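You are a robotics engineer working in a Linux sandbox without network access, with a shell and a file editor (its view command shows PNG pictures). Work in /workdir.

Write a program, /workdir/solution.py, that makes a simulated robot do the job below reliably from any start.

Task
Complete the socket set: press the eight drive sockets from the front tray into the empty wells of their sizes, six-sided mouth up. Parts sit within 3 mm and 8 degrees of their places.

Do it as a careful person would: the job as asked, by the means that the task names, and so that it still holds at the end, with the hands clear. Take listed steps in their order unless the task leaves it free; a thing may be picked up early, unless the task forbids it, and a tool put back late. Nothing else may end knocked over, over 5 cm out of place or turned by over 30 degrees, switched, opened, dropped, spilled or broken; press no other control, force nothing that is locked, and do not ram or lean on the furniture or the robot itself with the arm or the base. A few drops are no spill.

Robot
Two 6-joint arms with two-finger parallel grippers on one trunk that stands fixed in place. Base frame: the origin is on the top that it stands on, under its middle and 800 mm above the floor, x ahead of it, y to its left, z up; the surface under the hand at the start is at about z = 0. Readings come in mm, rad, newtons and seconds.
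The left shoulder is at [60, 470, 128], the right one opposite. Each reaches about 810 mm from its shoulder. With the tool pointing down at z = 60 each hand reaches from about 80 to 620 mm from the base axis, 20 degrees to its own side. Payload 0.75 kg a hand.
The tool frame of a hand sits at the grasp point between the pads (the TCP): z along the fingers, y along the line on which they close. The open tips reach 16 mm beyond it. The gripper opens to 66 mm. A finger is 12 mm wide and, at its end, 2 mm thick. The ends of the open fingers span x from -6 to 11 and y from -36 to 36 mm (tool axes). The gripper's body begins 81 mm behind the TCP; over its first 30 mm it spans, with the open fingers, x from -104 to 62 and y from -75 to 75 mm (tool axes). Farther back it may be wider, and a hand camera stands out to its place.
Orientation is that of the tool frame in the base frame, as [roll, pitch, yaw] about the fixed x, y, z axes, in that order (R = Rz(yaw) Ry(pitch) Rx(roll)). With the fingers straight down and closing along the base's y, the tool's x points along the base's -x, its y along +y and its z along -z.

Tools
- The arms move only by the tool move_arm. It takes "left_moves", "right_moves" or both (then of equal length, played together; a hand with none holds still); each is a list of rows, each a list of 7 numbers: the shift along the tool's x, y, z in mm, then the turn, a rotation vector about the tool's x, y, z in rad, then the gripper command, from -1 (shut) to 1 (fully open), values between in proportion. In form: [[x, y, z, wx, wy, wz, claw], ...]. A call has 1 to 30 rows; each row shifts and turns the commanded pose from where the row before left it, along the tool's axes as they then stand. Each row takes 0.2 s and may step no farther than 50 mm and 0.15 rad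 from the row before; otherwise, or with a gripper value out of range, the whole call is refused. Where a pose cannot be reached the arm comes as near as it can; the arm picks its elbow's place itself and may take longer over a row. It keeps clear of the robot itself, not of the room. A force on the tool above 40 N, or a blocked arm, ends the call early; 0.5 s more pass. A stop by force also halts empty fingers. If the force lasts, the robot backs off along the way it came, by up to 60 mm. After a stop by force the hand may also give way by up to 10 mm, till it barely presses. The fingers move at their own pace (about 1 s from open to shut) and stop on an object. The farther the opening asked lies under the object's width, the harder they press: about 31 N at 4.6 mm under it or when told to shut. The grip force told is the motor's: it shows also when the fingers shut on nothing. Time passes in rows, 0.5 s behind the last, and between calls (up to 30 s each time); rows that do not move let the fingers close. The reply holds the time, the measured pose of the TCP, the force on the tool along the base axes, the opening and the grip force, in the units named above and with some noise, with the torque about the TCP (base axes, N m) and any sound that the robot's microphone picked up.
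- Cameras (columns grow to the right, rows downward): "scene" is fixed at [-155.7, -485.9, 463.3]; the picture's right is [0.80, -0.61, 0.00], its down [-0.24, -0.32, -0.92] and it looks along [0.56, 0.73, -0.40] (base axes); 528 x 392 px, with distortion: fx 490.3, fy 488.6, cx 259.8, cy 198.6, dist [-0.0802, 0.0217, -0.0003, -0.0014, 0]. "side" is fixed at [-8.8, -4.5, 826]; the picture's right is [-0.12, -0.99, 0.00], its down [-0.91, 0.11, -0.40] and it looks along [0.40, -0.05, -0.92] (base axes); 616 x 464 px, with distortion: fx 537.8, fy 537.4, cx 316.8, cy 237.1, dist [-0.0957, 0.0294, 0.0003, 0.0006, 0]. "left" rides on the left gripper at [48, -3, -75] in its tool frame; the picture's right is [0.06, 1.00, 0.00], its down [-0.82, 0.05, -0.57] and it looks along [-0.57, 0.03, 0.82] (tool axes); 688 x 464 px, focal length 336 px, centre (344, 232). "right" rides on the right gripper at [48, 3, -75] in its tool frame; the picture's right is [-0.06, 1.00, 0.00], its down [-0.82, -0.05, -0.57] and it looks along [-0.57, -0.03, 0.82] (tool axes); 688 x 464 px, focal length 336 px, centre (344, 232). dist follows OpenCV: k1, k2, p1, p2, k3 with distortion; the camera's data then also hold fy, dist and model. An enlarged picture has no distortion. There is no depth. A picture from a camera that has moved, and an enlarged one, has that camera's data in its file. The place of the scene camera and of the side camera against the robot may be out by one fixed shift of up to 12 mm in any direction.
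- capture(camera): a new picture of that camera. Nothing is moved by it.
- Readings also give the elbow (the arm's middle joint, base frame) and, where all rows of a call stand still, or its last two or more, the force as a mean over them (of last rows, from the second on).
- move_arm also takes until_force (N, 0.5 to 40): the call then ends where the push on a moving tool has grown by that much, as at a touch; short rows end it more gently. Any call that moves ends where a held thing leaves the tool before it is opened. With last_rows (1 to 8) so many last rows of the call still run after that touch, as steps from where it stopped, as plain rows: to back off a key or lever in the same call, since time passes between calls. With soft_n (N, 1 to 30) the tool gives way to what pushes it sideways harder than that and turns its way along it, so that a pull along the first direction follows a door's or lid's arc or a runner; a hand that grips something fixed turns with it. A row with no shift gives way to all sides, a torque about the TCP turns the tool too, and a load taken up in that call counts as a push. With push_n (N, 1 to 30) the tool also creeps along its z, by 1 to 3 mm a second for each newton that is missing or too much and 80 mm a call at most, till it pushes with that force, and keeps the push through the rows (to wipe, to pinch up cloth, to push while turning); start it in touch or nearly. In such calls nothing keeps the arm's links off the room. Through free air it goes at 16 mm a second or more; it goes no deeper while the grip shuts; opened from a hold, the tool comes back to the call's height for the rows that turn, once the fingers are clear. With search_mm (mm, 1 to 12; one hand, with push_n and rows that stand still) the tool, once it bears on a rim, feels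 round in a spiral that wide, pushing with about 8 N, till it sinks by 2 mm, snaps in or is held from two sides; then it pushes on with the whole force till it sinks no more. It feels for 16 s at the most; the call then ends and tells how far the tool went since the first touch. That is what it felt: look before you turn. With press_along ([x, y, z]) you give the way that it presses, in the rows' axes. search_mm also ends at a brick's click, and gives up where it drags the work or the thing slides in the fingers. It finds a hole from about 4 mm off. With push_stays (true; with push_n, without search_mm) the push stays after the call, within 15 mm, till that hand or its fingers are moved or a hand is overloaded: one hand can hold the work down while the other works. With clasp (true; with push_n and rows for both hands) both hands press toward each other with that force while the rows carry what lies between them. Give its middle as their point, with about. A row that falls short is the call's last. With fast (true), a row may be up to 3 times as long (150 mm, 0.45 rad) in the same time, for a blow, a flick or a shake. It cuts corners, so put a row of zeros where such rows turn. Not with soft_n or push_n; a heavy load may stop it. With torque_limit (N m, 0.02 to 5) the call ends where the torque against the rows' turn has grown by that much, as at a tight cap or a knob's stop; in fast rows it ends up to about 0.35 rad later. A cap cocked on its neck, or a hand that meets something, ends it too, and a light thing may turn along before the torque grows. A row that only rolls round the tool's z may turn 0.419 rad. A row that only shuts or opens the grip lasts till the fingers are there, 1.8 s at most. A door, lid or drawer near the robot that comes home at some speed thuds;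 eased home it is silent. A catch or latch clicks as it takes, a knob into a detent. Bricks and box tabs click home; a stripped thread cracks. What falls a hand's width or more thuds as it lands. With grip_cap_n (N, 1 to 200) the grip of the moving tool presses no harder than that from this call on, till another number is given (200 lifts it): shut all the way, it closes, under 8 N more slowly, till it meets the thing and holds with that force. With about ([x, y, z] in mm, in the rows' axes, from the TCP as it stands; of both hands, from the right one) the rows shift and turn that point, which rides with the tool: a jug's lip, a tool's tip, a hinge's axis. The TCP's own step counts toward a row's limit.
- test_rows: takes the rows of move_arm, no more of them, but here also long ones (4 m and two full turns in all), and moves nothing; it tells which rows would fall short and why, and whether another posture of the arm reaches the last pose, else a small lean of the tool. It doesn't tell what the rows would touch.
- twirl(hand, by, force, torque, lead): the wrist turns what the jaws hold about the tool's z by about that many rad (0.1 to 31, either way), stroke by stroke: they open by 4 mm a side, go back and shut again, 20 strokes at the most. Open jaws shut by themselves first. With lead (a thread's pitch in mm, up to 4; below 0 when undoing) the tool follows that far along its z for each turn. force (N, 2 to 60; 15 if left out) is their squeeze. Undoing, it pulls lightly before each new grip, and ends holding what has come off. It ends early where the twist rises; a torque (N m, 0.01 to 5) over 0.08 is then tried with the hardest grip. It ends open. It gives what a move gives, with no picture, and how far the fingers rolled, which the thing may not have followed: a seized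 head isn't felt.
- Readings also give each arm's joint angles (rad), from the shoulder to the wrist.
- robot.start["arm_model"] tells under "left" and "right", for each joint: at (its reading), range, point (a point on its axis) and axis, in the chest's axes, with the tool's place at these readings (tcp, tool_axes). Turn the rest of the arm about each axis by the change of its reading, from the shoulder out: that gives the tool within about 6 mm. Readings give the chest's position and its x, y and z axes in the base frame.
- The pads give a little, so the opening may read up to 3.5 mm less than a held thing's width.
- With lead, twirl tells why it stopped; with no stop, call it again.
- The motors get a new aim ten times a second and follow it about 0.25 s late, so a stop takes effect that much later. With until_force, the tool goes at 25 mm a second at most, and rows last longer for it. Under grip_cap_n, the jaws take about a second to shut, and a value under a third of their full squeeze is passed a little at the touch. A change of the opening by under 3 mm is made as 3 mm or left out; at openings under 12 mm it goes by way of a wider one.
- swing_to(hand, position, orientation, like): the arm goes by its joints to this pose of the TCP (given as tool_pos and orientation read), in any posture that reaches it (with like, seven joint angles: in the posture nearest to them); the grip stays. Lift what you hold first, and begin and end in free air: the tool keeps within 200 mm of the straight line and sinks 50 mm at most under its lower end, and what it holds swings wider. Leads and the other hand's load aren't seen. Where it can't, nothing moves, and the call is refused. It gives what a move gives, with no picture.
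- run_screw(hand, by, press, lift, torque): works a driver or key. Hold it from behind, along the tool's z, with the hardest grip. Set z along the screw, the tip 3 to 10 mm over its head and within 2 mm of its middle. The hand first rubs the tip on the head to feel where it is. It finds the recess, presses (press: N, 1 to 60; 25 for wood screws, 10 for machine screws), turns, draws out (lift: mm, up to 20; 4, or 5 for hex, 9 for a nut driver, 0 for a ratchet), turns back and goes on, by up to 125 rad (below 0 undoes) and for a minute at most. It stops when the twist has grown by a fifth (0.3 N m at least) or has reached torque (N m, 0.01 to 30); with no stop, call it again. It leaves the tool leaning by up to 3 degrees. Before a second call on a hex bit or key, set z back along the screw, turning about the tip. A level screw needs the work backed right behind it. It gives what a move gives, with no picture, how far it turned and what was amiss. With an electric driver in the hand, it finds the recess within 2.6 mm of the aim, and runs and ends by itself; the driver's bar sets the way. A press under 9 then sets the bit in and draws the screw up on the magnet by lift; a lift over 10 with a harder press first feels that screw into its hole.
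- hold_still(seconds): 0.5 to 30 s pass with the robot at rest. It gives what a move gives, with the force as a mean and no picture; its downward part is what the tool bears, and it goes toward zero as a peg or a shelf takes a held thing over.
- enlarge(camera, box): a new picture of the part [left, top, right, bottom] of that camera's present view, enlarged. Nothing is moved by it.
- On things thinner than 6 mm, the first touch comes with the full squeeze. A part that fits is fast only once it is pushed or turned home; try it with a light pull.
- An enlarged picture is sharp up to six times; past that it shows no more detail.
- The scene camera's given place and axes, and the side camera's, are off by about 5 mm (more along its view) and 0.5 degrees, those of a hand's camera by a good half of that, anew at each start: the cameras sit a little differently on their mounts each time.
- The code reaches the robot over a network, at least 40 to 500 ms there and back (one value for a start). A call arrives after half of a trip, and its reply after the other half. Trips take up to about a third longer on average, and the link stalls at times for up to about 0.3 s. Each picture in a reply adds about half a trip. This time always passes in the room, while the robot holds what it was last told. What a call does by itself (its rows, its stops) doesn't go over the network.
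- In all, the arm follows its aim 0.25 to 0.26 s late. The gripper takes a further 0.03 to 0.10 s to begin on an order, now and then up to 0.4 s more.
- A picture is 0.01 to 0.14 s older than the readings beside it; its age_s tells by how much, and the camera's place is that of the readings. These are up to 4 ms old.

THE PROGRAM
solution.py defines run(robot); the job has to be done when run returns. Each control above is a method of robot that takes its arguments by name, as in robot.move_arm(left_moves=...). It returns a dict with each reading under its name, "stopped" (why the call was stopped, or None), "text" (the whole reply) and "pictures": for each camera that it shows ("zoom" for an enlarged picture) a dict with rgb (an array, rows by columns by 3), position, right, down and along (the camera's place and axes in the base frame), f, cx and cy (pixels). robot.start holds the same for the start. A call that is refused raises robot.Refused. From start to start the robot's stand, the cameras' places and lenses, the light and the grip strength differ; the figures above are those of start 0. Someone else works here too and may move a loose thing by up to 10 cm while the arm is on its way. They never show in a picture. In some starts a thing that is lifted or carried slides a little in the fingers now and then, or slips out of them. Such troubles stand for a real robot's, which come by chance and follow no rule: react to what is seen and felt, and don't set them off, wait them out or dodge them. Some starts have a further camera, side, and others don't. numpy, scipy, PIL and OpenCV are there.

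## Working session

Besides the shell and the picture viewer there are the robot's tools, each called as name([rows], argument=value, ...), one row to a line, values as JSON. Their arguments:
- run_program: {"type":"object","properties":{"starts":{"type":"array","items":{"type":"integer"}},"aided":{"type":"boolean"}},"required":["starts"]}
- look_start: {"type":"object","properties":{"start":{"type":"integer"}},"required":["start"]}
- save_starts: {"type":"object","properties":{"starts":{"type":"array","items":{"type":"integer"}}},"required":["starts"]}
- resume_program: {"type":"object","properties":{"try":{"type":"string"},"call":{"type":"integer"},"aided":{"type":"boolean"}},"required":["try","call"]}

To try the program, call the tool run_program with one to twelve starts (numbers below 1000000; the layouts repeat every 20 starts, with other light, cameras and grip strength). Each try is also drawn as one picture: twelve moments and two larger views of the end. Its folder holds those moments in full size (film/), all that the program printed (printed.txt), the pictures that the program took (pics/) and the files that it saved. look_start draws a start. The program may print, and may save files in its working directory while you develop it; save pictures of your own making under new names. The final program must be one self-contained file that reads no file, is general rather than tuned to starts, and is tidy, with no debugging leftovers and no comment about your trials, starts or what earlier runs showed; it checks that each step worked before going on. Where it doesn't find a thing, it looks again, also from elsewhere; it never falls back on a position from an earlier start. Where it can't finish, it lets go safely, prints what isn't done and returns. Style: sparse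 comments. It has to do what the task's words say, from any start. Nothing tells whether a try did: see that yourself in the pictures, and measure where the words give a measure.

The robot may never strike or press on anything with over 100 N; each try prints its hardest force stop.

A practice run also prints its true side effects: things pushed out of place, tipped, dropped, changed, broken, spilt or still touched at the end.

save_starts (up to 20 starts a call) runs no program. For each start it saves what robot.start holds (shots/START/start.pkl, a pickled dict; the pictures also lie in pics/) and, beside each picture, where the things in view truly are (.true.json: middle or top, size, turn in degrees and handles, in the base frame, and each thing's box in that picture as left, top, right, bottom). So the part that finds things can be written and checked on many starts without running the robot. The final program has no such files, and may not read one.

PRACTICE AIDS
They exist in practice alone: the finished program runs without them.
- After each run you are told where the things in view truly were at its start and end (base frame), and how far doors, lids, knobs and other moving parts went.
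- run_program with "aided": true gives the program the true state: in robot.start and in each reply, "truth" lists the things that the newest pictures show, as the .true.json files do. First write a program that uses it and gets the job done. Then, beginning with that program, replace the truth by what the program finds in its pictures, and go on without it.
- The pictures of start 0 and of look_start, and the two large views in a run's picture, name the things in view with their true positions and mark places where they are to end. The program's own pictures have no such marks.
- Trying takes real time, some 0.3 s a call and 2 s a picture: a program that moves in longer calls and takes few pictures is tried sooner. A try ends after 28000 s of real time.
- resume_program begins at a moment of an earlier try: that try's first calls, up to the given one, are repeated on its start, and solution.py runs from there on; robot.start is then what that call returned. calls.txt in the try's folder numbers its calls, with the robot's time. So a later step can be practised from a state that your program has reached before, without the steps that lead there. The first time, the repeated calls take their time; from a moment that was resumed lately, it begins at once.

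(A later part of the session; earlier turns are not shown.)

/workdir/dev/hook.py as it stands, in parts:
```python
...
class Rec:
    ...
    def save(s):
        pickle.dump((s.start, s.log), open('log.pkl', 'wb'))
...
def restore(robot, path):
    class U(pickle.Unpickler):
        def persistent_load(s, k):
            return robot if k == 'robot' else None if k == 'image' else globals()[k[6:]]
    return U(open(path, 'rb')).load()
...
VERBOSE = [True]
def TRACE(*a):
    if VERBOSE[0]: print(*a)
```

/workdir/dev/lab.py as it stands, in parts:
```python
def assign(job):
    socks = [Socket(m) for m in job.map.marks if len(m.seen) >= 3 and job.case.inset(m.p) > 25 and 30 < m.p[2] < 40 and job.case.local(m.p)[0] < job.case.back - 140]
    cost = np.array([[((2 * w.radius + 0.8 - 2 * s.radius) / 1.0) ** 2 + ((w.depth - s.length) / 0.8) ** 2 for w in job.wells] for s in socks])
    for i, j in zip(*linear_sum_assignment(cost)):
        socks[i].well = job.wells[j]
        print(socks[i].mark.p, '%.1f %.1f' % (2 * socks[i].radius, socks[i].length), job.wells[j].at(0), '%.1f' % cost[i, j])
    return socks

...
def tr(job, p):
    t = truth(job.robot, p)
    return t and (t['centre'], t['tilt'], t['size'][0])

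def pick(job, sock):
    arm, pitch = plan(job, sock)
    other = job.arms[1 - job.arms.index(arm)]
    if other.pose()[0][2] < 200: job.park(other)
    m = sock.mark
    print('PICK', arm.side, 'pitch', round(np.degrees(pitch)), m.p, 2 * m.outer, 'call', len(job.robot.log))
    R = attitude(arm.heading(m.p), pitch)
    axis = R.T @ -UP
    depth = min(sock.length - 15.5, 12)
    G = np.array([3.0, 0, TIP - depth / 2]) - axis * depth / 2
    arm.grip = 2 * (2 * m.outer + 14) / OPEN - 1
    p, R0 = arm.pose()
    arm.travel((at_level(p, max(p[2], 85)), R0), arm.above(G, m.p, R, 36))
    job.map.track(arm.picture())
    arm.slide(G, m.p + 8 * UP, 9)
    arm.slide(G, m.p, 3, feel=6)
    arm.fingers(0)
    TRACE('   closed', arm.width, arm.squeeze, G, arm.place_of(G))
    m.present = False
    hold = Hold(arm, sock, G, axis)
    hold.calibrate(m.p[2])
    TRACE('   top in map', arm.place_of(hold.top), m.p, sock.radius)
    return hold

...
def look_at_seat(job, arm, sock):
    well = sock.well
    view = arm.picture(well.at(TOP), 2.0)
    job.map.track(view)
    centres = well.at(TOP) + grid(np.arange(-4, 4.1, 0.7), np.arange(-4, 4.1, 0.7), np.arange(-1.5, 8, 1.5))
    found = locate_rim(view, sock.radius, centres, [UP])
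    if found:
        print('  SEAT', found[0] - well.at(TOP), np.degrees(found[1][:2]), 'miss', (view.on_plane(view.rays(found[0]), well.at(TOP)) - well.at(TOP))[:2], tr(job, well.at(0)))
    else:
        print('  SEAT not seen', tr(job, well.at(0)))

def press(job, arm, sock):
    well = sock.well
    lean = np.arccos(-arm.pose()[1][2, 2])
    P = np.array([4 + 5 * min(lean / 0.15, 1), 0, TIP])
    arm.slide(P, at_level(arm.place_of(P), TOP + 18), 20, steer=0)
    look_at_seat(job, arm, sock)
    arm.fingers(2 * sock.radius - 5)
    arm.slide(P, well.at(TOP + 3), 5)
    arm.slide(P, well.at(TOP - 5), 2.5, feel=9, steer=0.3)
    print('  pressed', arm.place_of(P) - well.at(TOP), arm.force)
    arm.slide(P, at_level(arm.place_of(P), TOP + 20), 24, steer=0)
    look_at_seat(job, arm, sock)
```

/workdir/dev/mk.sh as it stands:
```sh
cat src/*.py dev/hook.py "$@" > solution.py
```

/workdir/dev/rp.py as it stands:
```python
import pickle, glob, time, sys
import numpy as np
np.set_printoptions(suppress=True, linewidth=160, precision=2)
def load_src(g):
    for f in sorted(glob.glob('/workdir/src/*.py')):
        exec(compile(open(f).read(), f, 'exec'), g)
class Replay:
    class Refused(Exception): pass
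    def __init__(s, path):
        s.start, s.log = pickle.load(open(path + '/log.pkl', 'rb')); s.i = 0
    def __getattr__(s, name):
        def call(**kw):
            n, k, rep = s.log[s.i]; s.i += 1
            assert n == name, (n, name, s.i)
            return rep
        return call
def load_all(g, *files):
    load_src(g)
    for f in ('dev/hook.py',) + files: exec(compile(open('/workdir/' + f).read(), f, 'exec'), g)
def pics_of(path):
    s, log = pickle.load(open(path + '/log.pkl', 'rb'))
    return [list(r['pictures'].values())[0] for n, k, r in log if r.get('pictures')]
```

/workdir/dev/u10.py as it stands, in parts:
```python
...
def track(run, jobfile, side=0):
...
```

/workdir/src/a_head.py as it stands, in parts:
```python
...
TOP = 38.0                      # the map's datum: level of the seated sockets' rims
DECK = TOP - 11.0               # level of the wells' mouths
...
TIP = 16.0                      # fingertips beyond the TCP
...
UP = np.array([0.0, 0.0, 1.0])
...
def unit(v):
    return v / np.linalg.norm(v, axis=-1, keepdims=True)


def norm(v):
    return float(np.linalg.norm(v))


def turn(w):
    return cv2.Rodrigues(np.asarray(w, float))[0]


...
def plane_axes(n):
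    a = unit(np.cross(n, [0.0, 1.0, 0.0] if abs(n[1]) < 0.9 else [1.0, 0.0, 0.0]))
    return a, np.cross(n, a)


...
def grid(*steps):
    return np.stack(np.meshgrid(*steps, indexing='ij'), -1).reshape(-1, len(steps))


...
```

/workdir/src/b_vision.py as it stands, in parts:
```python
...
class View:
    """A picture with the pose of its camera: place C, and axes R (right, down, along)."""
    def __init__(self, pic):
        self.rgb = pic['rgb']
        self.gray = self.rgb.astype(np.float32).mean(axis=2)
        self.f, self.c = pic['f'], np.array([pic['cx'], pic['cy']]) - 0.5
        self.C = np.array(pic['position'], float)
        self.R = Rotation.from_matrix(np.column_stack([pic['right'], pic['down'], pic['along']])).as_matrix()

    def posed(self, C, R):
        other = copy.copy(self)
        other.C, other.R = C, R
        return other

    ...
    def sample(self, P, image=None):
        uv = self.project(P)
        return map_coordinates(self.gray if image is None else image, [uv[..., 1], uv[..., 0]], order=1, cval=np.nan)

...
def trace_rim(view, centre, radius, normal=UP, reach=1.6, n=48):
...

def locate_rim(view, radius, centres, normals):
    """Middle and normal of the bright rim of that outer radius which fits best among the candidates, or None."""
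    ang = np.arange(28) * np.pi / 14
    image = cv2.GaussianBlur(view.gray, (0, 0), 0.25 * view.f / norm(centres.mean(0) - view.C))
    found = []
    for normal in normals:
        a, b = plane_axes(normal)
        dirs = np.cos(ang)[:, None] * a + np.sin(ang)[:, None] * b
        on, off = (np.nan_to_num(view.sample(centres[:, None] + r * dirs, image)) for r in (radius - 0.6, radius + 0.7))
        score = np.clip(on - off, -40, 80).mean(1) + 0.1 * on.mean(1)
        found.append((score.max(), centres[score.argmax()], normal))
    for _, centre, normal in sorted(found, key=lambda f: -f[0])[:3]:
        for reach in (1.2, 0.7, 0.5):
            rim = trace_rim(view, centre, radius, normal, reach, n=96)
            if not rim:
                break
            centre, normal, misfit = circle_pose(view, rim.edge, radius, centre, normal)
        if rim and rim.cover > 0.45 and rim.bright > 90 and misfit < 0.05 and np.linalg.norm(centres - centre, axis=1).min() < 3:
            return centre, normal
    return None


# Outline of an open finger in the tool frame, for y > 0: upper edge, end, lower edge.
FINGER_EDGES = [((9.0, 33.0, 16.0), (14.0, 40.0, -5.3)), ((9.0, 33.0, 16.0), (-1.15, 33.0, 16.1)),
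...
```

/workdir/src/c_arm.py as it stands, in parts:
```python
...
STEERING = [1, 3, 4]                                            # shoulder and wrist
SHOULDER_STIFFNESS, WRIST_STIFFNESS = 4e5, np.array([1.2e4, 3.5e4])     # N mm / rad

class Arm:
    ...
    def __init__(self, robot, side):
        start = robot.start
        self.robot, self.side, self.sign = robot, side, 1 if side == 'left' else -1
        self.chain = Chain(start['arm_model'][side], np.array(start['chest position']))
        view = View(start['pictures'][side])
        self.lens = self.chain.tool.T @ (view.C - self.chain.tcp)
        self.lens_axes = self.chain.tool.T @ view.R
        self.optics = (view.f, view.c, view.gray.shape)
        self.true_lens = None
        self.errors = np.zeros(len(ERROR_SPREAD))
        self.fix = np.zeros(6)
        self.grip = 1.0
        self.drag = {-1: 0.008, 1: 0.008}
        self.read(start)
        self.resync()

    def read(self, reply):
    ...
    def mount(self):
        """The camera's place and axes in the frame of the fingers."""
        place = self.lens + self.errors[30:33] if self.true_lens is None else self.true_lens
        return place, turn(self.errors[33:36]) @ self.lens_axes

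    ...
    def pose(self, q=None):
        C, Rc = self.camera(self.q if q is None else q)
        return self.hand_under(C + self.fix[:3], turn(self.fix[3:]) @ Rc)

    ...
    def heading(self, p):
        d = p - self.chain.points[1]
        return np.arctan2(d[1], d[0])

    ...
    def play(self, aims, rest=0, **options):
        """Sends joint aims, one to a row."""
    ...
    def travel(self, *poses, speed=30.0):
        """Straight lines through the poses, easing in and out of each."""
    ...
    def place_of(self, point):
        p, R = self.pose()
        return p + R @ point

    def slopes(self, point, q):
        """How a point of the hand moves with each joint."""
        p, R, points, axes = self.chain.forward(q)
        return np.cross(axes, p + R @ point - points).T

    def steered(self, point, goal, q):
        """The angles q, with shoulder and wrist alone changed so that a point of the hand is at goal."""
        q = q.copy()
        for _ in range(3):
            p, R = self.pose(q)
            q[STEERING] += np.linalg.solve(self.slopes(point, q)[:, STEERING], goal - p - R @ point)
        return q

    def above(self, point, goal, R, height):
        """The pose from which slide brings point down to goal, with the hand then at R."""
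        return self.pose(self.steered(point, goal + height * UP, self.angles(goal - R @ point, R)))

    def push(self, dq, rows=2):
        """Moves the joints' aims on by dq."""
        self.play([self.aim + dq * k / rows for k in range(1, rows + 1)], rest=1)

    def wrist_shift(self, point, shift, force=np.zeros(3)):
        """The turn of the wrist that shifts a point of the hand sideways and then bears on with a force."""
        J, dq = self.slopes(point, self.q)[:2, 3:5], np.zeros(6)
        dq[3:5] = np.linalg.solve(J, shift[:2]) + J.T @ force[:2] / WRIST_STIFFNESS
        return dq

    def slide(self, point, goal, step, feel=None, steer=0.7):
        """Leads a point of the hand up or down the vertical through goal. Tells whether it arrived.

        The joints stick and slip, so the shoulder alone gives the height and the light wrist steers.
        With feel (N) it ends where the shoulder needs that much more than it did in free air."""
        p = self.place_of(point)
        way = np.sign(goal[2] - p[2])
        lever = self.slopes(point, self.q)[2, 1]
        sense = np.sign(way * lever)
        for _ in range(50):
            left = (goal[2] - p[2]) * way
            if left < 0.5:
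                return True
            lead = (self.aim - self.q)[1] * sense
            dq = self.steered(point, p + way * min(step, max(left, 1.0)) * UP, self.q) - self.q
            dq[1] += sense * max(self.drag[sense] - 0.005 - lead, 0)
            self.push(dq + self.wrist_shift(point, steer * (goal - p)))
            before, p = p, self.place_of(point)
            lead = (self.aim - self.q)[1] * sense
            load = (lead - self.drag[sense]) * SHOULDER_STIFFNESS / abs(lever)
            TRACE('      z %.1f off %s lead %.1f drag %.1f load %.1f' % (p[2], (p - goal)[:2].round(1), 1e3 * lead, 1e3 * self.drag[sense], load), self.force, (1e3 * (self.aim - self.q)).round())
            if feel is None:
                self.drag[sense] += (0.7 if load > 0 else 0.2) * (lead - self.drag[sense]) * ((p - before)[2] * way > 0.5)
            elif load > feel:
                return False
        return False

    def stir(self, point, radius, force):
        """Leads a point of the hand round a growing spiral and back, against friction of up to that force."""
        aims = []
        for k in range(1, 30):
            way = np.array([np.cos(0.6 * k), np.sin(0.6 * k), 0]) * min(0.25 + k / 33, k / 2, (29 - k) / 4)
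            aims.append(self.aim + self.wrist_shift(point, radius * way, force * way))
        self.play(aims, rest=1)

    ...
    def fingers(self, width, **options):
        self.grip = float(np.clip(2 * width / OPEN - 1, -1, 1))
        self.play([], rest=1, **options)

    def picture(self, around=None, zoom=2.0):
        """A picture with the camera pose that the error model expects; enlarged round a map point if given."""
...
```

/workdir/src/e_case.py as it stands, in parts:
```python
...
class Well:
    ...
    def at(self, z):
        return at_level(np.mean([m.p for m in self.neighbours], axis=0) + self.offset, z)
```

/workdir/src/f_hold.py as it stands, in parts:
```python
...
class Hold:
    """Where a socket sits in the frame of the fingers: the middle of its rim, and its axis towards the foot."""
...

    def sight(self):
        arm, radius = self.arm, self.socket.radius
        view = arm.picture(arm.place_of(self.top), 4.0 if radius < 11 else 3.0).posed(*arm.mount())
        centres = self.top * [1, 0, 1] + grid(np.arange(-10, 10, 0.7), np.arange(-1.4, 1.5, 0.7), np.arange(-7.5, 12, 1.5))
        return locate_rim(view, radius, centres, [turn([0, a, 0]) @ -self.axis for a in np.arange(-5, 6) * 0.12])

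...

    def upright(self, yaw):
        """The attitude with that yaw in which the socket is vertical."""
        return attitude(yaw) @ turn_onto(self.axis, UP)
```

View /workdir/v/a.png

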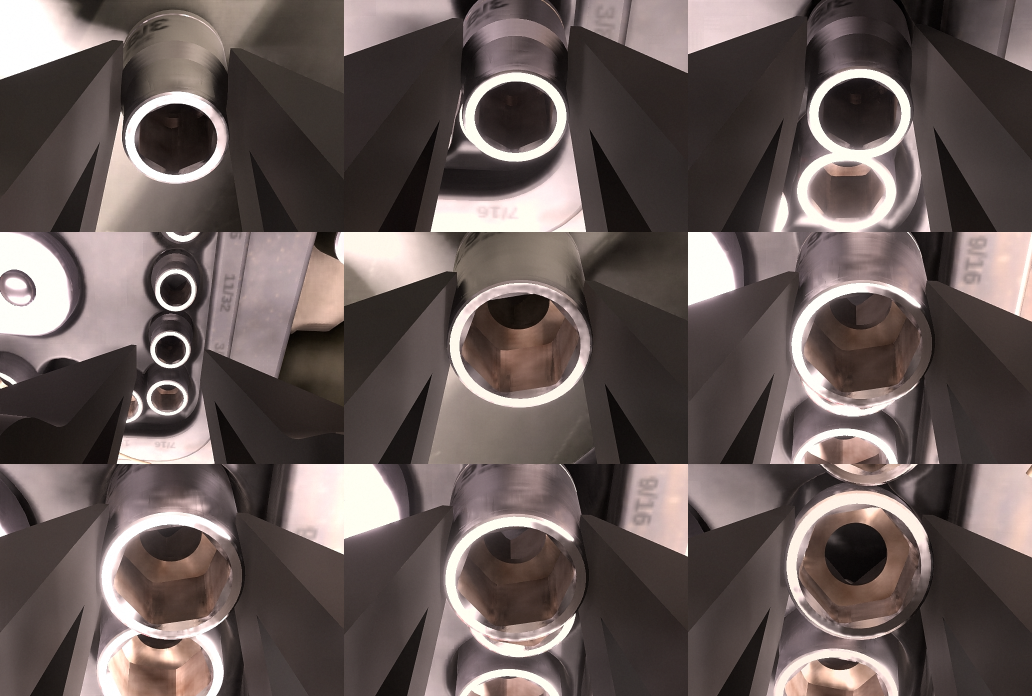

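```bash
cd /workdir && python - <<'EOF'
s = open('src/f_hold.py').read()
a = s.index('    def sight(self)'); b = s.index('    def upright(')
s = s[:a] + '''    def picture(self):
        arm = self.arm
        return arm.picture(arm.place_of(self.top), 4.0 if self.socket.radius < 11 else 3.0).posed(*arm.mount())

    def calibrate(self):
        """Measures the hold while the socket still stands where it was."""
        socket, view, (p, R) = self.socket, self.picture(), self.arm.pose()
        normal = R.T @ socket.normal
        guess = (R.T @ (socket.top - p)) * [1, 0, 1]
        a, b = plane_axes(normal)
        centres = guess + grid(np.arange(-4, 4.1, 0.4), np.arange(-2, 2.1, 0.4)) @ [a, b]
        best = centres[rim_scores(view, socket.radius, centres, normal, 0.5).argmax()]
        rim = trace_rim(view, best, socket.radius, normal, 0.9, n=96)
        TRACE('   calibrate', guess, best, rim and (rim.centre, rim.outer, socket.radius, rim.cover, rim.oval))
        if not rim or abs(rim.outer - socket.radius) > 0.7 or rim.oval > 0.05:
            return False
        self.top, self.axis, socket.radius = rim.centre, unit(-normal * [1, 0, 1]), rim.outer
        return True

    def measure(self):
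        """The socket may have slid along its axis, or have swung about the middle of the grip."""
        view, found = self.picture(), []
        depth = (TIP - self.top[2]) / self.axis[2] / 2
        for swing in np.arange(-30, 31) * 0.02:
            axis = turn([0, swing, 0]) @ self.axis
            tops = self.top + depth * self.axis + np.arange(-depth - 9, depth + 2, 0.15)[:, None] * axis
            scores = rim_scores(view, self.socket.radius, tops, -axis, 0.25)
            found.append((scores.max() * (1 - min(1.5 * abs(swing), 0.12)), tops[scores.argmax()], axis))
        score, top, axis = max(found, key=lambda f: f[0])
        TRACE('   held', top, np.degrees(axis[0]).round(1), 'score %.2f unswung %.2f' % (score, found[30][0]), self.arm.width)
        if score > 0.3:
            self.top, self.axis = top, axis
        return score > 0.3

''' + s[b:]
open('src/f_hold.py', 'w').write(s)
s = open('src/b_vision.py').read()
a = s.index('def locate_rim'); b = s.index('# Outline of an open finger')
s = s[:a] + '''def rim_scores(view, radius, centres, normal, blur):
    """For each centre, the share of the circle that shows the outer edge of a bright rim, within about blur."""
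    a, b = plane_axes(normal)
    ang = np.arange(48) * np.pi / 24
    dirs = np.cos(ang)[:, None] * a + np.sin(ang)[:, None] * b
    image = view.blurred(0.5 * blur * view.f / norm(centres.mean(0) - view.C))
    inside, outside = (view.sample(centres[:, None] + r * dirs, image) for r in (radius - blur, radius + blur))
    return np.tanh(np.nan_to_num(np.maximum(inside - outside, -10)) / 70).mean(1)


''' + s[b:]
s = s.replace('''    def posed(self, C, R):''', '''    def blurred(self, sigma):
        sigma = max(round(sigma * 2) / 2, 0.5)
        if sigma not in self.cache:
            self.cache[sigma] = cv2.GaussianBlur(self.gray, (0, 0), sigma)
        return self.cache[sigma]

    def posed(self, C, R):''')
s = s.replace('''        self.f, self.c = pic''', '''        self.cache = {}
        self.f, self.c = pic''')
open('src/b_vision.py', 'w').write(s)
EOF
cat > dev/u15.py <<'EOF'
from rp import *
load_all(globals(), 'dev/lab.py')
job = restore(None, 'runs/010_start0/wells.job')
class S: pass
def go(run, sets):
    pics = pics_of(run)
    for a, rad, top, ang, idxs in sets:
        arm = job.arms[a]
        s = S(); s.radius = rad
        ang = np.radians(ang)
        h = Hold(arm, s, np.array(top), np.array([np.sin(ang), 0, np.cos(ang)]))
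        print('--', rad)
        for idx in idxs:
            h.picture = lambda: View(pics[idx]).posed(*arm.mount())
            h.measure()
go('runs/019_start0', ((0, 6.9, [1.45,.57,5.38], -1, (1,2,4)), (0, 9.7, [.73,.52,5.76], 0, (7,8,10)), (0, 12.4, [1.6,.5,5.2], 8.6, (13,14,16,17,19)), (0, 14.05, [.14,.57,5.12], 19, (22,23,25,26,28,29,31,32,34)), (0, 5.75, [1.2,.6,6.4], 20.6, (37,38,40)), (1, 8.9, [2.51,-.5,5.81], 0, (43,44,46)), (1, 7.0, [-.29,-.47,6], 10, (49,50,52,53,55,56,58))))
go('runs/020_start0', ((0, 6.74, [1.46,.62,1.28], -.8, (1,2,4)), (0, 9.52, [2.9,.52,4.8], 0.4, (8,9,11,12,14,15,17,18,20))))
EOF
time python dev/u15.py
```

```text
-- 6.9
   held [1.45 0.57 5.23] -1.0 score 0.88 unswung 0.88 66.0
   held [1.46 0.57 4.93] -1.0 score 0.87 unswung 0.87 66.0
   held [1.46 0.57 4.93] -1.0 score 0.81 unswung 0.81 66.0
-- 9.7
   held [0.73 0.52 5.76] 0.0 score 0.90 unswung 0.90 66.0
   held [0.73 0.52 6.81] 0.0 score 0.86 unswung 0.86 66.0
   held [0.73 0.52 6.96] 0.0 score 0.94 unswung 0.94 66.0
-- 12.4
   held [1.73 0.5  5.33] 7.4 score 0.79 unswung 0.75 66.0
   held [1.6 0.5 5.2] 8.6 score 0.83 unswung 0.82 66.0
   held [1.58 0.5  5.05] 8.6 score 0.67 unswung 0.67 66.0
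   held [1.49 0.5  5.22] 9.7 score 0.81 unswung 0.80 66.0
   held [1.52 0.5  5.37] 9.7 score 0.67 unswung 0.67 66.0
-- 14.05
   held [0.14 0.57 5.12] 18.7 score 0.85 unswung 0.85 66.0
   held [0.09 0.57 4.98] 18.7 score 0.70 unswung 0.70 66.0
   held [0.04 0.57 4.84] 18.7 score 0.73 unswung 0.73 66.0
   held [0.03 0.57 5.16] 19.7 score 0.66 unswung 0.64 66.0
   held [-0.02  0.57  5.02] 19.7 score 0.72 unswung 0.72 66.0
   held [-0.02  0.57  5.02] 19.7 score 0.76 unswung 0.76 66.0
   held [-0.07  0.57  4.88] 19.7 score 0.70 unswung 0.70 66.0
   held [-0.07  0.57  5.2 ] 20.8 score 0.72 unswung 0.72 66.0
   held [-0.07  0.57  5.2 ] 20.8 score 0.69 unswung 0.69 66.0
-- 5.75
   held [1.1  0.6  6.44] 21.2 score 0.77 unswung 0.73 66.0
   held [1.2 0.6 6.4] 20.2 score 0.77 unswung 0.76 66.0
   held [1.2 0.6 6.4] 20.2 score 0.93 unswung 0.93 66.0
-- 8.9
   held [ 2.51 -0.5   5.66] 0.0 score 0.67 unswung 0.67 66.0
   held [ 2.51 -0.5   5.36] 0.0 score 0.81 unswung 0.81 66.0
   held [ 2.51 -0.5   5.36] 0.0 score 0.93 unswung 0.93 66.0
-- 7.0
   held [-0.13 -0.47  5.67] 7.7 score 0.79 unswung 0.76 66.0
   held [-0.26 -0.47  5.54] 8.8 score 0.85 unswung 0.84 66.0
   held [-0.26 -0.47  5.54] 8.8 score 0.79 unswung 0.79 66.0
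   held [-0.28 -0.47  5.39] 8.8 score 0.90 unswung 0.90 66.0
   held [-0.26 -0.47  5.54] 8.8 score 0.80 unswung 0.80 66.0
   held [-0.28 -0.47  5.39] 8.8 score 0.88 unswung 0.88 66.0
   held [-0.26 -0.47  5.54] 8.8 score 0.77 unswung 0.77 66.0
-- 6.74
   held [1.62 0.62 0.98] -1.9 score 0.86 unswung 0.84 66.0
   held [1.63 0.62 0.53] -1.9 score 0.90 unswung 0.90 66.0
   held [1.62 0.62 0.98] -1.9 score 0.78 unswung 0.78 66.0
-- 9.52
   held [3.01 0.52 4.8 ] -0.7 score 0.82 unswung 0.79 66.0
   held [3.13 0.52 4.65] -1.9 score 0.50 unswung 0.48 66.0
   held [3.24 0.52 4.66] -3.0 score 0.72 unswung 0.71 66.0
   held [3.24 0.52 4.66] -3.0 score 0.60 unswung 0.60 66.0
   held [6.58 0.52 2.45] -24.0 score 0.70 unswung 0.34 66.0
   held [6.84 0.52 1.91] -24.0 score 0.62 unswung 0.62 66.0
   held [6.65 0.52 2.31] -24.0 score 0.79 unswung 0.79 66.0
   held [6.77 0.52 2.04] -24.0 score 0.65 unswung 0.65 66.0
   held [7.11 0.52 2.38] -27.1 score 0.80 unswung 0.65 66.0
real	0m13.596s
user	0m13.023s
sys	0m0.451s
```

```bash
cd /workdir && python - <<'EOF'
s = open('src/f_hold.py').read()
s = s.replace("(1 - min(1.5 * abs(swing), 0.12))", "(0.9 if swing else 1)")
open('src/f_hold.py', 'w').write(s)
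s = open('src/c_arm.py').read()
a = s.index('    def slide(self'); b = s.index('    def stir(')
s = s[:a] + '''    def slide(self, point, goal, step, feel=None, steer=0.6):
        """Leads a point of the hand up or down the vertical through goal. Tells whether it arrived.

        The joints stick and slip, so the shoulder alone gives the height and the light wrist steers.
        With feel (N) it ends where the hand is borne up by that much more than friction accounts for."""
        p = self.place_of(point)
        way = np.sign(goal[2] - p[2])
        sense = np.sign(way * self.slopes(point, self.q)[2, 1])
        for _ in range(40):
            left = (goal[2] - p[2]) * way
            if left < step / 3:
                return True
            if feel and self.force[2] > self.rub + feel:
                return False
            dq = self.steered(point, p + way * min(step, left) * UP, self.q) - self.q
            dq[1] += sense * max(self.drag[sense] - 0.005 - (self.aim - self.q)[1] * sense, 0)
            self.push(dq + self.wrist_shift(point, steer * (goal - p)))
            before, p = p, self.place_of(point)
            if not feel and (p - before)[2] * way > 0.5:
                self.drag[sense] += 0.5 * ((self.aim - self.q)[1] * sense - self.drag[sense])
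            if not feel and way < 0:
                self.rub = max(self.force[2], 0.9 * self.rub + 0.1 * self.force[2])
            TRACE('      z %.1f off %s rub %.1f' % (p[2], (p - goal)[:2].round(1), self.rub), self.force, (1e3 * (self.aim - self.q)).round())
        return False

''' + s[b:]
s = s.replace("self.drag = {-1: 0.008, 1: 0.008}", "self.drag, self.rub = {-1: 0.008, 1: 0.008}, 1.5")
s = s.replace("SHOULDER_STIFFNESS, WRIST_STIFFNESS = 4e5, np.array([1.2e4, 3.5e4])     # N mm / rad", "WRIST_STIFFNESS = np.array([1.2e4, 3.5e4])                      # N mm / rad")
open('src/c_arm.py', 'w').write(s)
s = open('dev/lab.py').read()
s = s.replace("depth = min(sock.length - 15.5, 12)", "depth = 0.38 * sock.length").replace("hold.calibrate(m.p[2])", "hold.calibrate()")
s = s.replace("    m.present = False\n", "    m.present = False; sock.top = m.p\n")
s = s.replace("arm.slide(G, m.p, 3, feel=6)", "arm.slide(G, m.p, 3, feel=4)")
open('dev/lab.py', 'w').write(s)
EOF
cat > dev/exp9.py <<'EOF'
def run(robot):
    robot = Rec(robot)
    try:
        job = restore(robot, '/workdir/runs/010_start0/wells.job')
        for a in job.arms: a.drag = {-1: 0.008, 1: 0.008}; a.rub = 1.5
        socks = assign(job)
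        rng = np.random.default_rng(0)
        for size, yawrow in ((28.3, False), (19.4, True)):
            sock = min(socks, key=lambda s: abs(2 * s.radius - size))
            hold = pick(job, sock); arm, well = hold.arm, sock.well
            yaw = -np.pi / 2 if yawrow else arm.heading(well.at(0))
            p, R0 = arm.pose()
            arm.travel((p + 55 * UP, R0))
            for tilt in (0.0, 0.1):
                R = turn([0, -tilt, 0]) @ hold.upright(yaw)
                arm.travel(arm.above(hold.foot, well.at(DECK), R, 38))
                for k in range(7):
                    VERBOSE[0] = k < 2
                    bias = 1.6 * np.array([np.cos(k * np.pi / 3), np.sin(k * np.pi / 3), 0]) * (k > 0)
                    arm.slide(hold.foot, well.at(44) + bias, 5)
                    hold.measure()
                    if k == 0: job.map.track(arm.picture())
                    arm.slide(hold.foot, well.at(33) + bias, 3.5, feel=3)
                    log = []
                    for j in range(3):
                        arm.slide(hold.foot, well.at(21.5) + bias, 1.5, feel=2, steer=0.4)
                        f = arm.place_of(hold.foot) - well.at(0)
                        log.append((f.round(1), arm.force[2]))
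                        if f[2] < 23.2 or j == 2: break
                        arm.stir(hold.foot, 1.5 + 0.7 * j, 0.8 + 0.3 * j)
                    print('PECK', size, tilt, bias[:2].round(1), f[2] < 23.2, len(log) - 1, *log, 'axis %.1f top %.1f' % (np.degrees(hold.axis[0]), hold.top[2]), tr(job, well.at(0)))
                    if tilt and k == 6 and f[2] < 23.2: break
                    arm.slide(hold.foot, well.at(54), 12, steer=0.3)
            VERBOSE[0] = True
            if f[2] >= 23.2: break
            arm.fingers(2 * sock.radius + 6)
            arm.play([], rest=2)
            press(job, arm, sock)
    finally:
        robot.save()
EOF
python - <<'EOF'
s = open('/workdir/dev/lab.py').read()
a = s.index('    centres = well.at(TOP)'); b = s.index('def press')
s = s[:a] + '''    rim = trace_rim(view, well.at(TOP), sock.radius + 0.1, reach=2.2)
    print('  SEAT', rim and (rim.centre - well.at(TOP), 'mid %.2f %.2f oval %.3f cover %.2f' % (rim.mid, sock.mark.mid, rim.oval, rim.cover)), tr(job, well.at(0)))

''' + s[b:]
open('/workdir/dev/lab.py', 'w').write(s)
EOF
sh dev/mk.sh dev/lab.py dev/exp9.py && python -c "import solution"
```

```text
(no output)
```

resume_program(try="010_start0", call=73, aided=true)

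```text
start 0: the program ran to its end; ended at 1112 s after 627 calls; force stops 0; side effects: none; picture: runs/021_start0/film.png
truly, at the start (base frame, mm): three-eighths drive socket middle [311.0, 108.0, 23.0], turned -90.0 degrees; three-eighths drive socket middle [310.0, -64.0, 23.0], turned -90.0 degrees; three-eighths drive socket middle [310.0, 22.0, 23.0], turned 83.0 degrees; three-eighths drive socket middle [329.0, 151.0, 21.0], turned 83.0 degrees; three-eighths drive socket middle [310.0, -150.0, 21.0], turned 78.0 degrees; three-eighths drive socket middle [328.0, -21.0, 21.0], turned 87.0 degrees; quarter drive socket middle [329.0, 65.0, 20.0], turned 80.0 degrees; quarter drive socket middle [320.0, -116.0, 20.0], turned -9.0 degrees; small ratchet reversing lever middle [401.0, 144.0, 36.0], turned to -24.0 degrees (shut -24.0, open 24.0); small ratchet release button middle [402.0, 163.0, 36.0], slid to -0.0 (shut 0.0, open 2.0); small ratchet middle [402.0, 102.0, 30.0], turned -90.0 degrees; quarter drive socket middle [342.0, -218.0, 26.0], turned 153.0 degrees; quarter drive socket middle [309.0, -218.0, 26.0], turned -12.0 degrees; quarter drive socket middle [294.0, -218.0, 26.0], turned 159.0 degrees; quarter drive socket middle [360.0, -218.0, 26.0], turned 87.0 degrees; quarter drive socket middle [324.0, 220.0, 26.0], turned 90.0 degrees
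truly, at the end (base frame, mm): three-eighths drive socket middle [507.0, 29.0, 23.0], turned -80.0 degrees; three-eighths drive socket middle [310.0, -64.0, 23.0], turned -90.0 degrees; three-eighths drive socket middle [310.0, 22.0, 23.0], turned 83.0 degrees; three-eighths drive socket middle [511.0, 174.0, 25.0], turned 40.0 degrees; three-eighths drive socket middle [310.0, -150.0, 21.0], turned 78.0 degrees; three-eighths drive socket middle [328.0, -21.0, 21.0], turned 87.0 degrees; quarter drive socket middle [329.0, 65.0, 20.0], turned 80.0 degrees; quarter drive socket middle [320.0, -116.0, 20.0], turned -9.0 degrees; large ratchet release button middle [471.0, 166.0, 36.0], slid to -0.0 (shut 0.0, open 2.0); three-eighths drive socket middle [511.0, 150.0, 25.0], turned -100.0 degrees; three-eighths drive socket middle [512.0, 198.0, 25.0], turned -111.0 degrees; large ratchet reversing lever middle [469.0, 142.0, 36.0], turned to -24.0 degrees (shut -24.0, open 24.0); three-eighths drive socket middle [510.0, 125.0, 23.0], turned -61.0 degrees; three-eighths drive socket middle [508.0, 216.0, 25.0], turned -116.0 degrees; three-eighths drive socket middle [468.0, 217.0, 25.0], turned 129.0 degrees; large ratchet middle [470.0, 81.0, 28.0], turned -90.0 degrees
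truly, parts that move: small ratchet reversing lever turns from -24 (shut) to 24 (open) degrees: -24 at the start, -24 to -24 on the way, -24 at the end; small ratchet release button slides from 0 (shut) to 2 (open) mm: -0 at the start, -0 to -0 on the way, -0 at the end; large ratchet release button slides from 0 (shut) to 2 (open) mm: -0 at the start, -0 to -0 on the way, -0 at the end; large ratchet reversing lever turns from -24 (shut) to 24 (open) degrees: -24 at the start, -24 to -24 on the way, -24 at the end
     z 30.7 off [-0.2  1.2] rub 0.9 [ 6.9 -4.4 -1.3] [  3. -25.  19.  -9. -15.  12.]
      z 42.4 off [-1.2  1.6] rub 0.9 [ 5.1 -4.7 -1.5] [  3. -25.  19. -10. -20.  12.]
      z 54.5 off [-0.9  1. ] rub 0.9 [ 3.5 -4.  -1.2] [  4. -24.  18. -11. -20.  15.]
PECK 19.4 0.1 [-0.8  1.4] True 2 (array([-0.8,  1.5, 27.5]), np.float64(3.9)) (array([ 1.1,  0.7, 24.8]), np.float64(3.5)) (array([ 1. ,  1.1, 21.6]), np.float64(3.1)) axis -1.3 top 2.8 ([510.0, 175.0, 35.0], 6, 21.0)
PECK 19.4 0.1 [-1.6  0. ] True 1 (array([-0.3, -0.9, 28. ]), np.float64(5.2)) (array([ 1.2,  0.1, 22. ]), np.float64(1.6)) axis -3.6 top 2.7 ([510.0, 175.0, 36.0], 5, 21.0)
PECK 19.4 0.1 [-0.8 -1.4] True 2 (array([-1.6, -0.9, 28.6]), np.float64(3.3)) (array([-1.2, -3.3, 28.7]), np.float64(6.4)) (array([ 1.1, -1.5, 22.4]), np.float64(3.4)) axis -5.9 top 1.6 ([510.0, 175.0, 35.0], 5, 21.0)
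PECK 19.4 0.1 [ 0.8 -1.4] True 2 (array([ 0.5, -2.3, 27.4]), np.float64(4.9)) (array([ 0.8, -1.8, 27.2]), np.float64(4.5)) (array([ 1.1, -0.5, 20.3]), np.float64(0.9)) axis -1.3 top 2.1 ([510.0, 174.0, 34.0], 4, 21.0)
PECK 19.4 0.1 [ 1.6 -0. ] True 0 (array([ 1.4, -0. , 20.9]), np.float64(0.5)) axis -1.3 top 1.9 ([510.0, 175.0, 34.0], 5, 21.0)
      z 54.2 off [ 1.2 -1.4] rub 1.8 [ 2.9 -2.6 -1.3] [  6. -19.  22. -13. -29.  12.]
  SEAT (array([0.07, 0.33, 0.  ]), 'mid 8.79 8.88 oval 0.008 cover 0.88') ([511.0, 175.0, 25.0], 0, 21.0)
      z 52.5 off [1.  2.4] rub 1.7 [-2.   1.2  0.7] [  6.   9.  23. -10. -29.  12.]
      z 46.9 off [0.2 1.1] rub 1.7 [-3.1  1.2  1.3] [  6.   8.  23.  -9. -30.  12.]
      z 42.9 off [1.2 0.5] rub 1.5 [-0.9  0.9  0.6] [  6.  10.  22.  -6. -26.  12.]
      z 39.3 off [-1.6  0.1] rub 1.5 [-3.3  2.2  1. ] [  5.   7.  22. -11. -33.  12.]
      z 39.1 off [-1.1 -0.3] rub 1.5 [-1.2  1.4  1.6] [  5.  11.  23. -12. -34.  12.]
      z 37.7 off [-0.5 -1. ] rub 1.5 [-2.   1.9  3.4] [  5.  14.  22. -14. -31.  12.]
      z 37.7 off [-0.3 -1. ] rub 1.5 [-0.9  1.1  7.3] [  5.  18.  22. -15. -32.  12.]
      z 37.6 off [-0.3 -1.1] rub 1.5 [-6.7  4.4  9.3] [  2.  22.  23. -11. -34.  11.]
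      z 37.6 off [-0.1 -1.2] rub 1.5 [-6.5  3.2 10.3] [  3.  26.  24. -12. -36.  11.]
      z 37.6 off [-0.2 -1. ] rub 1.5 [-7.3  5.2 11.2] [  2.  31.  25. -13. -39.  10.]
  pressed [-0.24 -1.03 -0.44] [-7.3  5.2 11.2]
      z 58.7 off [ 1.9 -0.2] rub 1.5 [ 2.7 -1.9 -1.5] [  3. -17.  27. -10. -34.  12.]
  SEAT (array([ 0.24, -0.03,  0.  ]), 'mid 8.80 8.88 oval 0.008 cover 0.88') ([511.0, 174.0, 25.0], 0, 21.0)
```

```bash
cd /workdir && grep -E 'PECK|SEAT|calibrate|pressed|top in' runs/021_start0/printed.txt | sed 's/array//g; s/np.float64//g' | cut -c1-200
```

```text
   calibrate [0.49 0.   3.36] [-1.4   0.4   4.01] (([-1.44,  0.56,  4.02]), (14.250000149950132), (14.134632622258362), (0.8125), (0.011622264511713415))
   top in map [313.47 105.68  37.65] [312.23 107.31  37.66] 14.250000149950132
PECK 28.3 0.0 [0. 0.] True 1 (([ 0.3,  0.1, 26.4]), (3.6)) (([-0.5,  1.6, 21.4]), (-5.3)) axis 18.6 top 4.0 ([507.0, 31.0, 37.0], 2, 30.0)
PECK 28.3 0.0 [0.8 1.4] True 0 (([ 0.5,  1.3, 21.5]), (0.1)) axis 17.5 top 3.8 ([507.0, 31.0, 37.0], 2, 30.0)
PECK 28.3 0.0 [-0.8  1.4] True 0 (([-0.2,  1.5, 21.9]), (0.3)) axis 17.5 top 3.8 ([507.0, 31.0, 37.0], 2, 30.0)
PECK 28.3 0.0 [-1.6  0. ] True 1 (([-1.2, -0.9, 27.2]), (3.9)) (([-0.1,  1.4, 21.1]), (0.2)) axis 17.5 top 3.8 ([507.0, 31.0, 37.0], 2, 30.0)
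PECK 28.3 0.0 [-0.8 -1.4] True 2 (([-0.9, -2.3, 27. ]), (3.2)) (([ 1.3, -2.2, 25.8]), (6.3)) (([ 0.5,  0.2, 19.6]), (0.7)) axis 16.4 top 3.8 ([507.0, 30.0, 35.0], 3, 30.0)
PECK 28.3 0.0 [ 0.8 -1.4] False 2 (([ 1.8, -2.6, 26.2]), (6.6)) (([ 1.3, -3.5, 26.4]), (5.5)) (([ 1.6, -3.6, 26.2]), (5.9)) axis 16.4 top 3.5 ([507.0, 27.0, 42.0], 2, 30.0)
PECK 28.3 0.0 [ 1.6 -0. ] True 0 (([ 1.7, -0.3, 22.4]), (4.4)) axis 18.6 top 3.6 ([508.0, 30.0, 38.0], 1, 30.0)
PECK 28.3 0.1 [0. 0.] True 1 (([ 0.9, -1.5, 26.6]), (4.3)) (([ 1.1,  1.2, 21.2]), (-0.4)) axis 18.6 top 3.6 ([506.0, 31.0, 37.0], 7, 30.0)
PECK 28.3 0.1 [0.8 1.4] True 0 (([ 1.3,  0.8, 21.3]), (0.3)) axis 18.6 top 3.4 ([506.0, 30.0, 37.0], 7, 30.0)
PECK 28.3 0.1 [-0.8  1.4] True 0 (([ 0.9,  1.3, 21.6]), (0.4)) axis 18.6 top 3.4 ([506.0, 31.0, 37.0], 8, 30.0)
PECK 28.3 0.1 [-1.6  0. ] True 1 (([-0.3, -1.8, 28.7]), (3.7)) (([ 1.3,  0.8, 21.7]), (0.4)) axis 15.3 top 3.3 ([506.0, 31.0, 37.0], 9, 30.0)
PECK 28.3 0.1 [-0.8 -1.4] True 2 (([-1. , -1.5, 29. ]), (3.3)) (([ 0.5, -1.5, 26.4]), (4.2)) (([ 0.8,  0.8, 21.1]), (-3.7)) axis 14.2 top 3.3 ([506.0, 31.0, 37.0], 11, 30.0)
PECK 28.3 0.1 [ 0.8 -1.4] True 1 (([ 1.2, -0.3, 25.6]), (3.3)) (([ 2.8, -1.1, 21.3]), (1.4)) axis 14.2 top 5.0 ([506.0, 30.0, 37.0], 8, 30.0)
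PECK 28.3 0.1 [ 1.6 -0. ] True 1 (([ 1.7, -1.5, 26.4]), (3.1)) (([ 2.1,  0.2, 21.9]), (0.9)) axis 16.4 top 5.1 ([506.0, 30.0, 38.0], 9, 30.0)
  SEAT (([ 0.45, -0.33,  0.  ]), 'mid 13.22 13.28 oval 0.007 cover 0.85') ([508.0, 29.0, 23.0], 0, 30.0)
  pressed [ 1.78 -1.9   0.07] [-1.4  1.9 11.2]
  SEAT (([ 0.22, -0.69,  0.  ]), 'mid 13.22 13.28 oval 0.005 cover 0.79') ([507.0, 29.0, 23.0], 0, 30.0)
   calibrate [0.47 0.   3.4 ] [0.47 0.4  3.4 ] (([0.27, 0.36, 3.4 ]), (9.571695130895266), (9.666194344772132), (1.0), (0.004906141552789371))
   top in map [330.   149.55  34.66] [330.44 150.18  34.65] 9.571695130895266
PECK 19.4 0.0 [0. 0.] True 0 (([ 0.9,  0.3, 21.7]), (-0.5)) axis -0.2 top 3.3 ([511.0, 175.0, 36.0], 0, 21.0)
PECK 19.4 0.0 [0.8 1.4] True 2 (([ 1.7,  0.9, 26.5]), (6.7)) (([ 1.2,  1. , 26.6]), (3.7)) (([ 1.2, -0.2, 21.8]), (1.0)) axis -0.2 top 3.1 ([511.0, 175.0, 36.0], 1, 21.0)
PECK 19.4 0.0 [-0.8  1.4] False 2 (([ 0.1,  0.9, 27.4]), (3.0)) (([ 1.1,  0.3, 27.2]), (6.3)) (([ 0.8,  0.5, 27.1]), (6.2)) axis -2.5 top 2.4 ([511.0, 176.0, 40.0], 1, 21.0)
PECK 19.4 0.0 [-1.6  0. ] True 2 (([-0.3,  0. , 26.6]), (6.1)) (([-2.2, -0.6, 26.6]), (4.1)) (([ 0.9,  0.4, 21.5]), (1.3)) axis 0.9 top 3.1 ([511.0, 175.0, 36.0], 1, 21.0)
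PECK 19.4 0.0 [-0.8 -1.4] False 2 (([-1.1, -1.1, 26.2]), (3.4)) (([-1.7, -3.7, 26.3]), (4.3)) (([-1.7, -2.6, 26.3]), (4.6)) axis 0.9 top 3.1 ([509.0, 172.0, 41.0], 2, 21.0)
PECK 19.4 0.0 [ 0.8 -1.4] True 1 (([ 0.6, -1. , 26.8]), (5.2)) (([ 1.8, -1.3, 21.1]), (-2.0)) axis -1.3 top 2.7 ([512.0, 174.0, 35.0], 1, 21.0)
PECK 19.4 0.0 [ 1.6 -0. ] True 0 (([ 1.9, -0.6, 21.8]), (-0.3)) axis -1.3 top 2.8 ([512.0, 175.0, 36.0], 1, 21.0)
PECK 19.4 0.1 [0. 0.] True 1 (([ 0.3, -0.6, 27.4]), (3.4)) (([ 1.4,  0.2, 22. ]), (1.5)) axis -1.3 top 2.8 ([510.0, 175.0, 36.0], 5, 21.0)
PECK 19.4 0.1 [0.8 1.4] True 1 (([ 0.9,  1.4, 26.8]), (3.2)) (([ 1.4,  0.4, 21.5]), (2.1)) axis -1.3 top 2.8 ([510.0, 175.0, 35.0], 5, 21.0)
PECK 19.4 0.1 [-0.8  1.4] True 2 (([-0.8,  1.5, 27.5]), (3.9)) (([ 1.1,  0.7, 24.8]), (3.5)) (([ 1. ,  1.1, 21.6]), (3.1)) axis -1.3 top 2.8 ([510.0, 175.0, 35.0], 6, 21.0)
PECK 19.4 0.1 [-1.6  0. ] True 1 (([-0.3, -0.9, 28. ]), (5.2)) (([ 1.2,  0.1, 22. ]), (1.6)) axis -3.6 top 2.7 ([510.0, 175.0, 36.0], 5, 21.0)
PECK 19.4 0.1 [-0.8 -1.4] True 2 (([-1.6, -0.9, 28.6]), (3.3)) (([-1.2, -3.3, 28.7]), (6.4)) (([ 1.1, -1.5, 22.4]), (3.4)) axis -5.9 top 1.6 ([510.0, 175.0, 35.0], 5, 21.0)
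PECK 19.4 0.1 [ 0.8 -1.4] True 2 (([ 0.5, -2.3, 27.4]), (4.9)) (([ 0.8, -1.8, 27.2]), (4.5)) (([ 1.1, -0.5, 20.3]), (0.9)) axis -1.3 top 2.1 ([510.0, 174.0, 34.0], 4, 21.0)
PECK 19.4 0.1 [ 1.6 -0. ] True 0 (([ 1.4, -0. , 20.9]), (0.5)) axis -1.3 top 1.9 ([510.0, 175.0, 34.0], 5, 21.0)
  SEAT (([0.07, 0.33, 0.  ]), 'mid 8.79 8.88 oval 0.008 cover 0.88') ([511.0, 175.0, 25.0], 0, 21.0)
  pressed [-0.24 -1.03 -0.44] [-7.3  5.2 11.2]
  SEAT (([ 0.24, -0.03,  0.  ]), 'mid 8.80 8.88 oval 0.008 cover 0.88') ([511.0, 174.0, 25.0], 0, 21.0)
```

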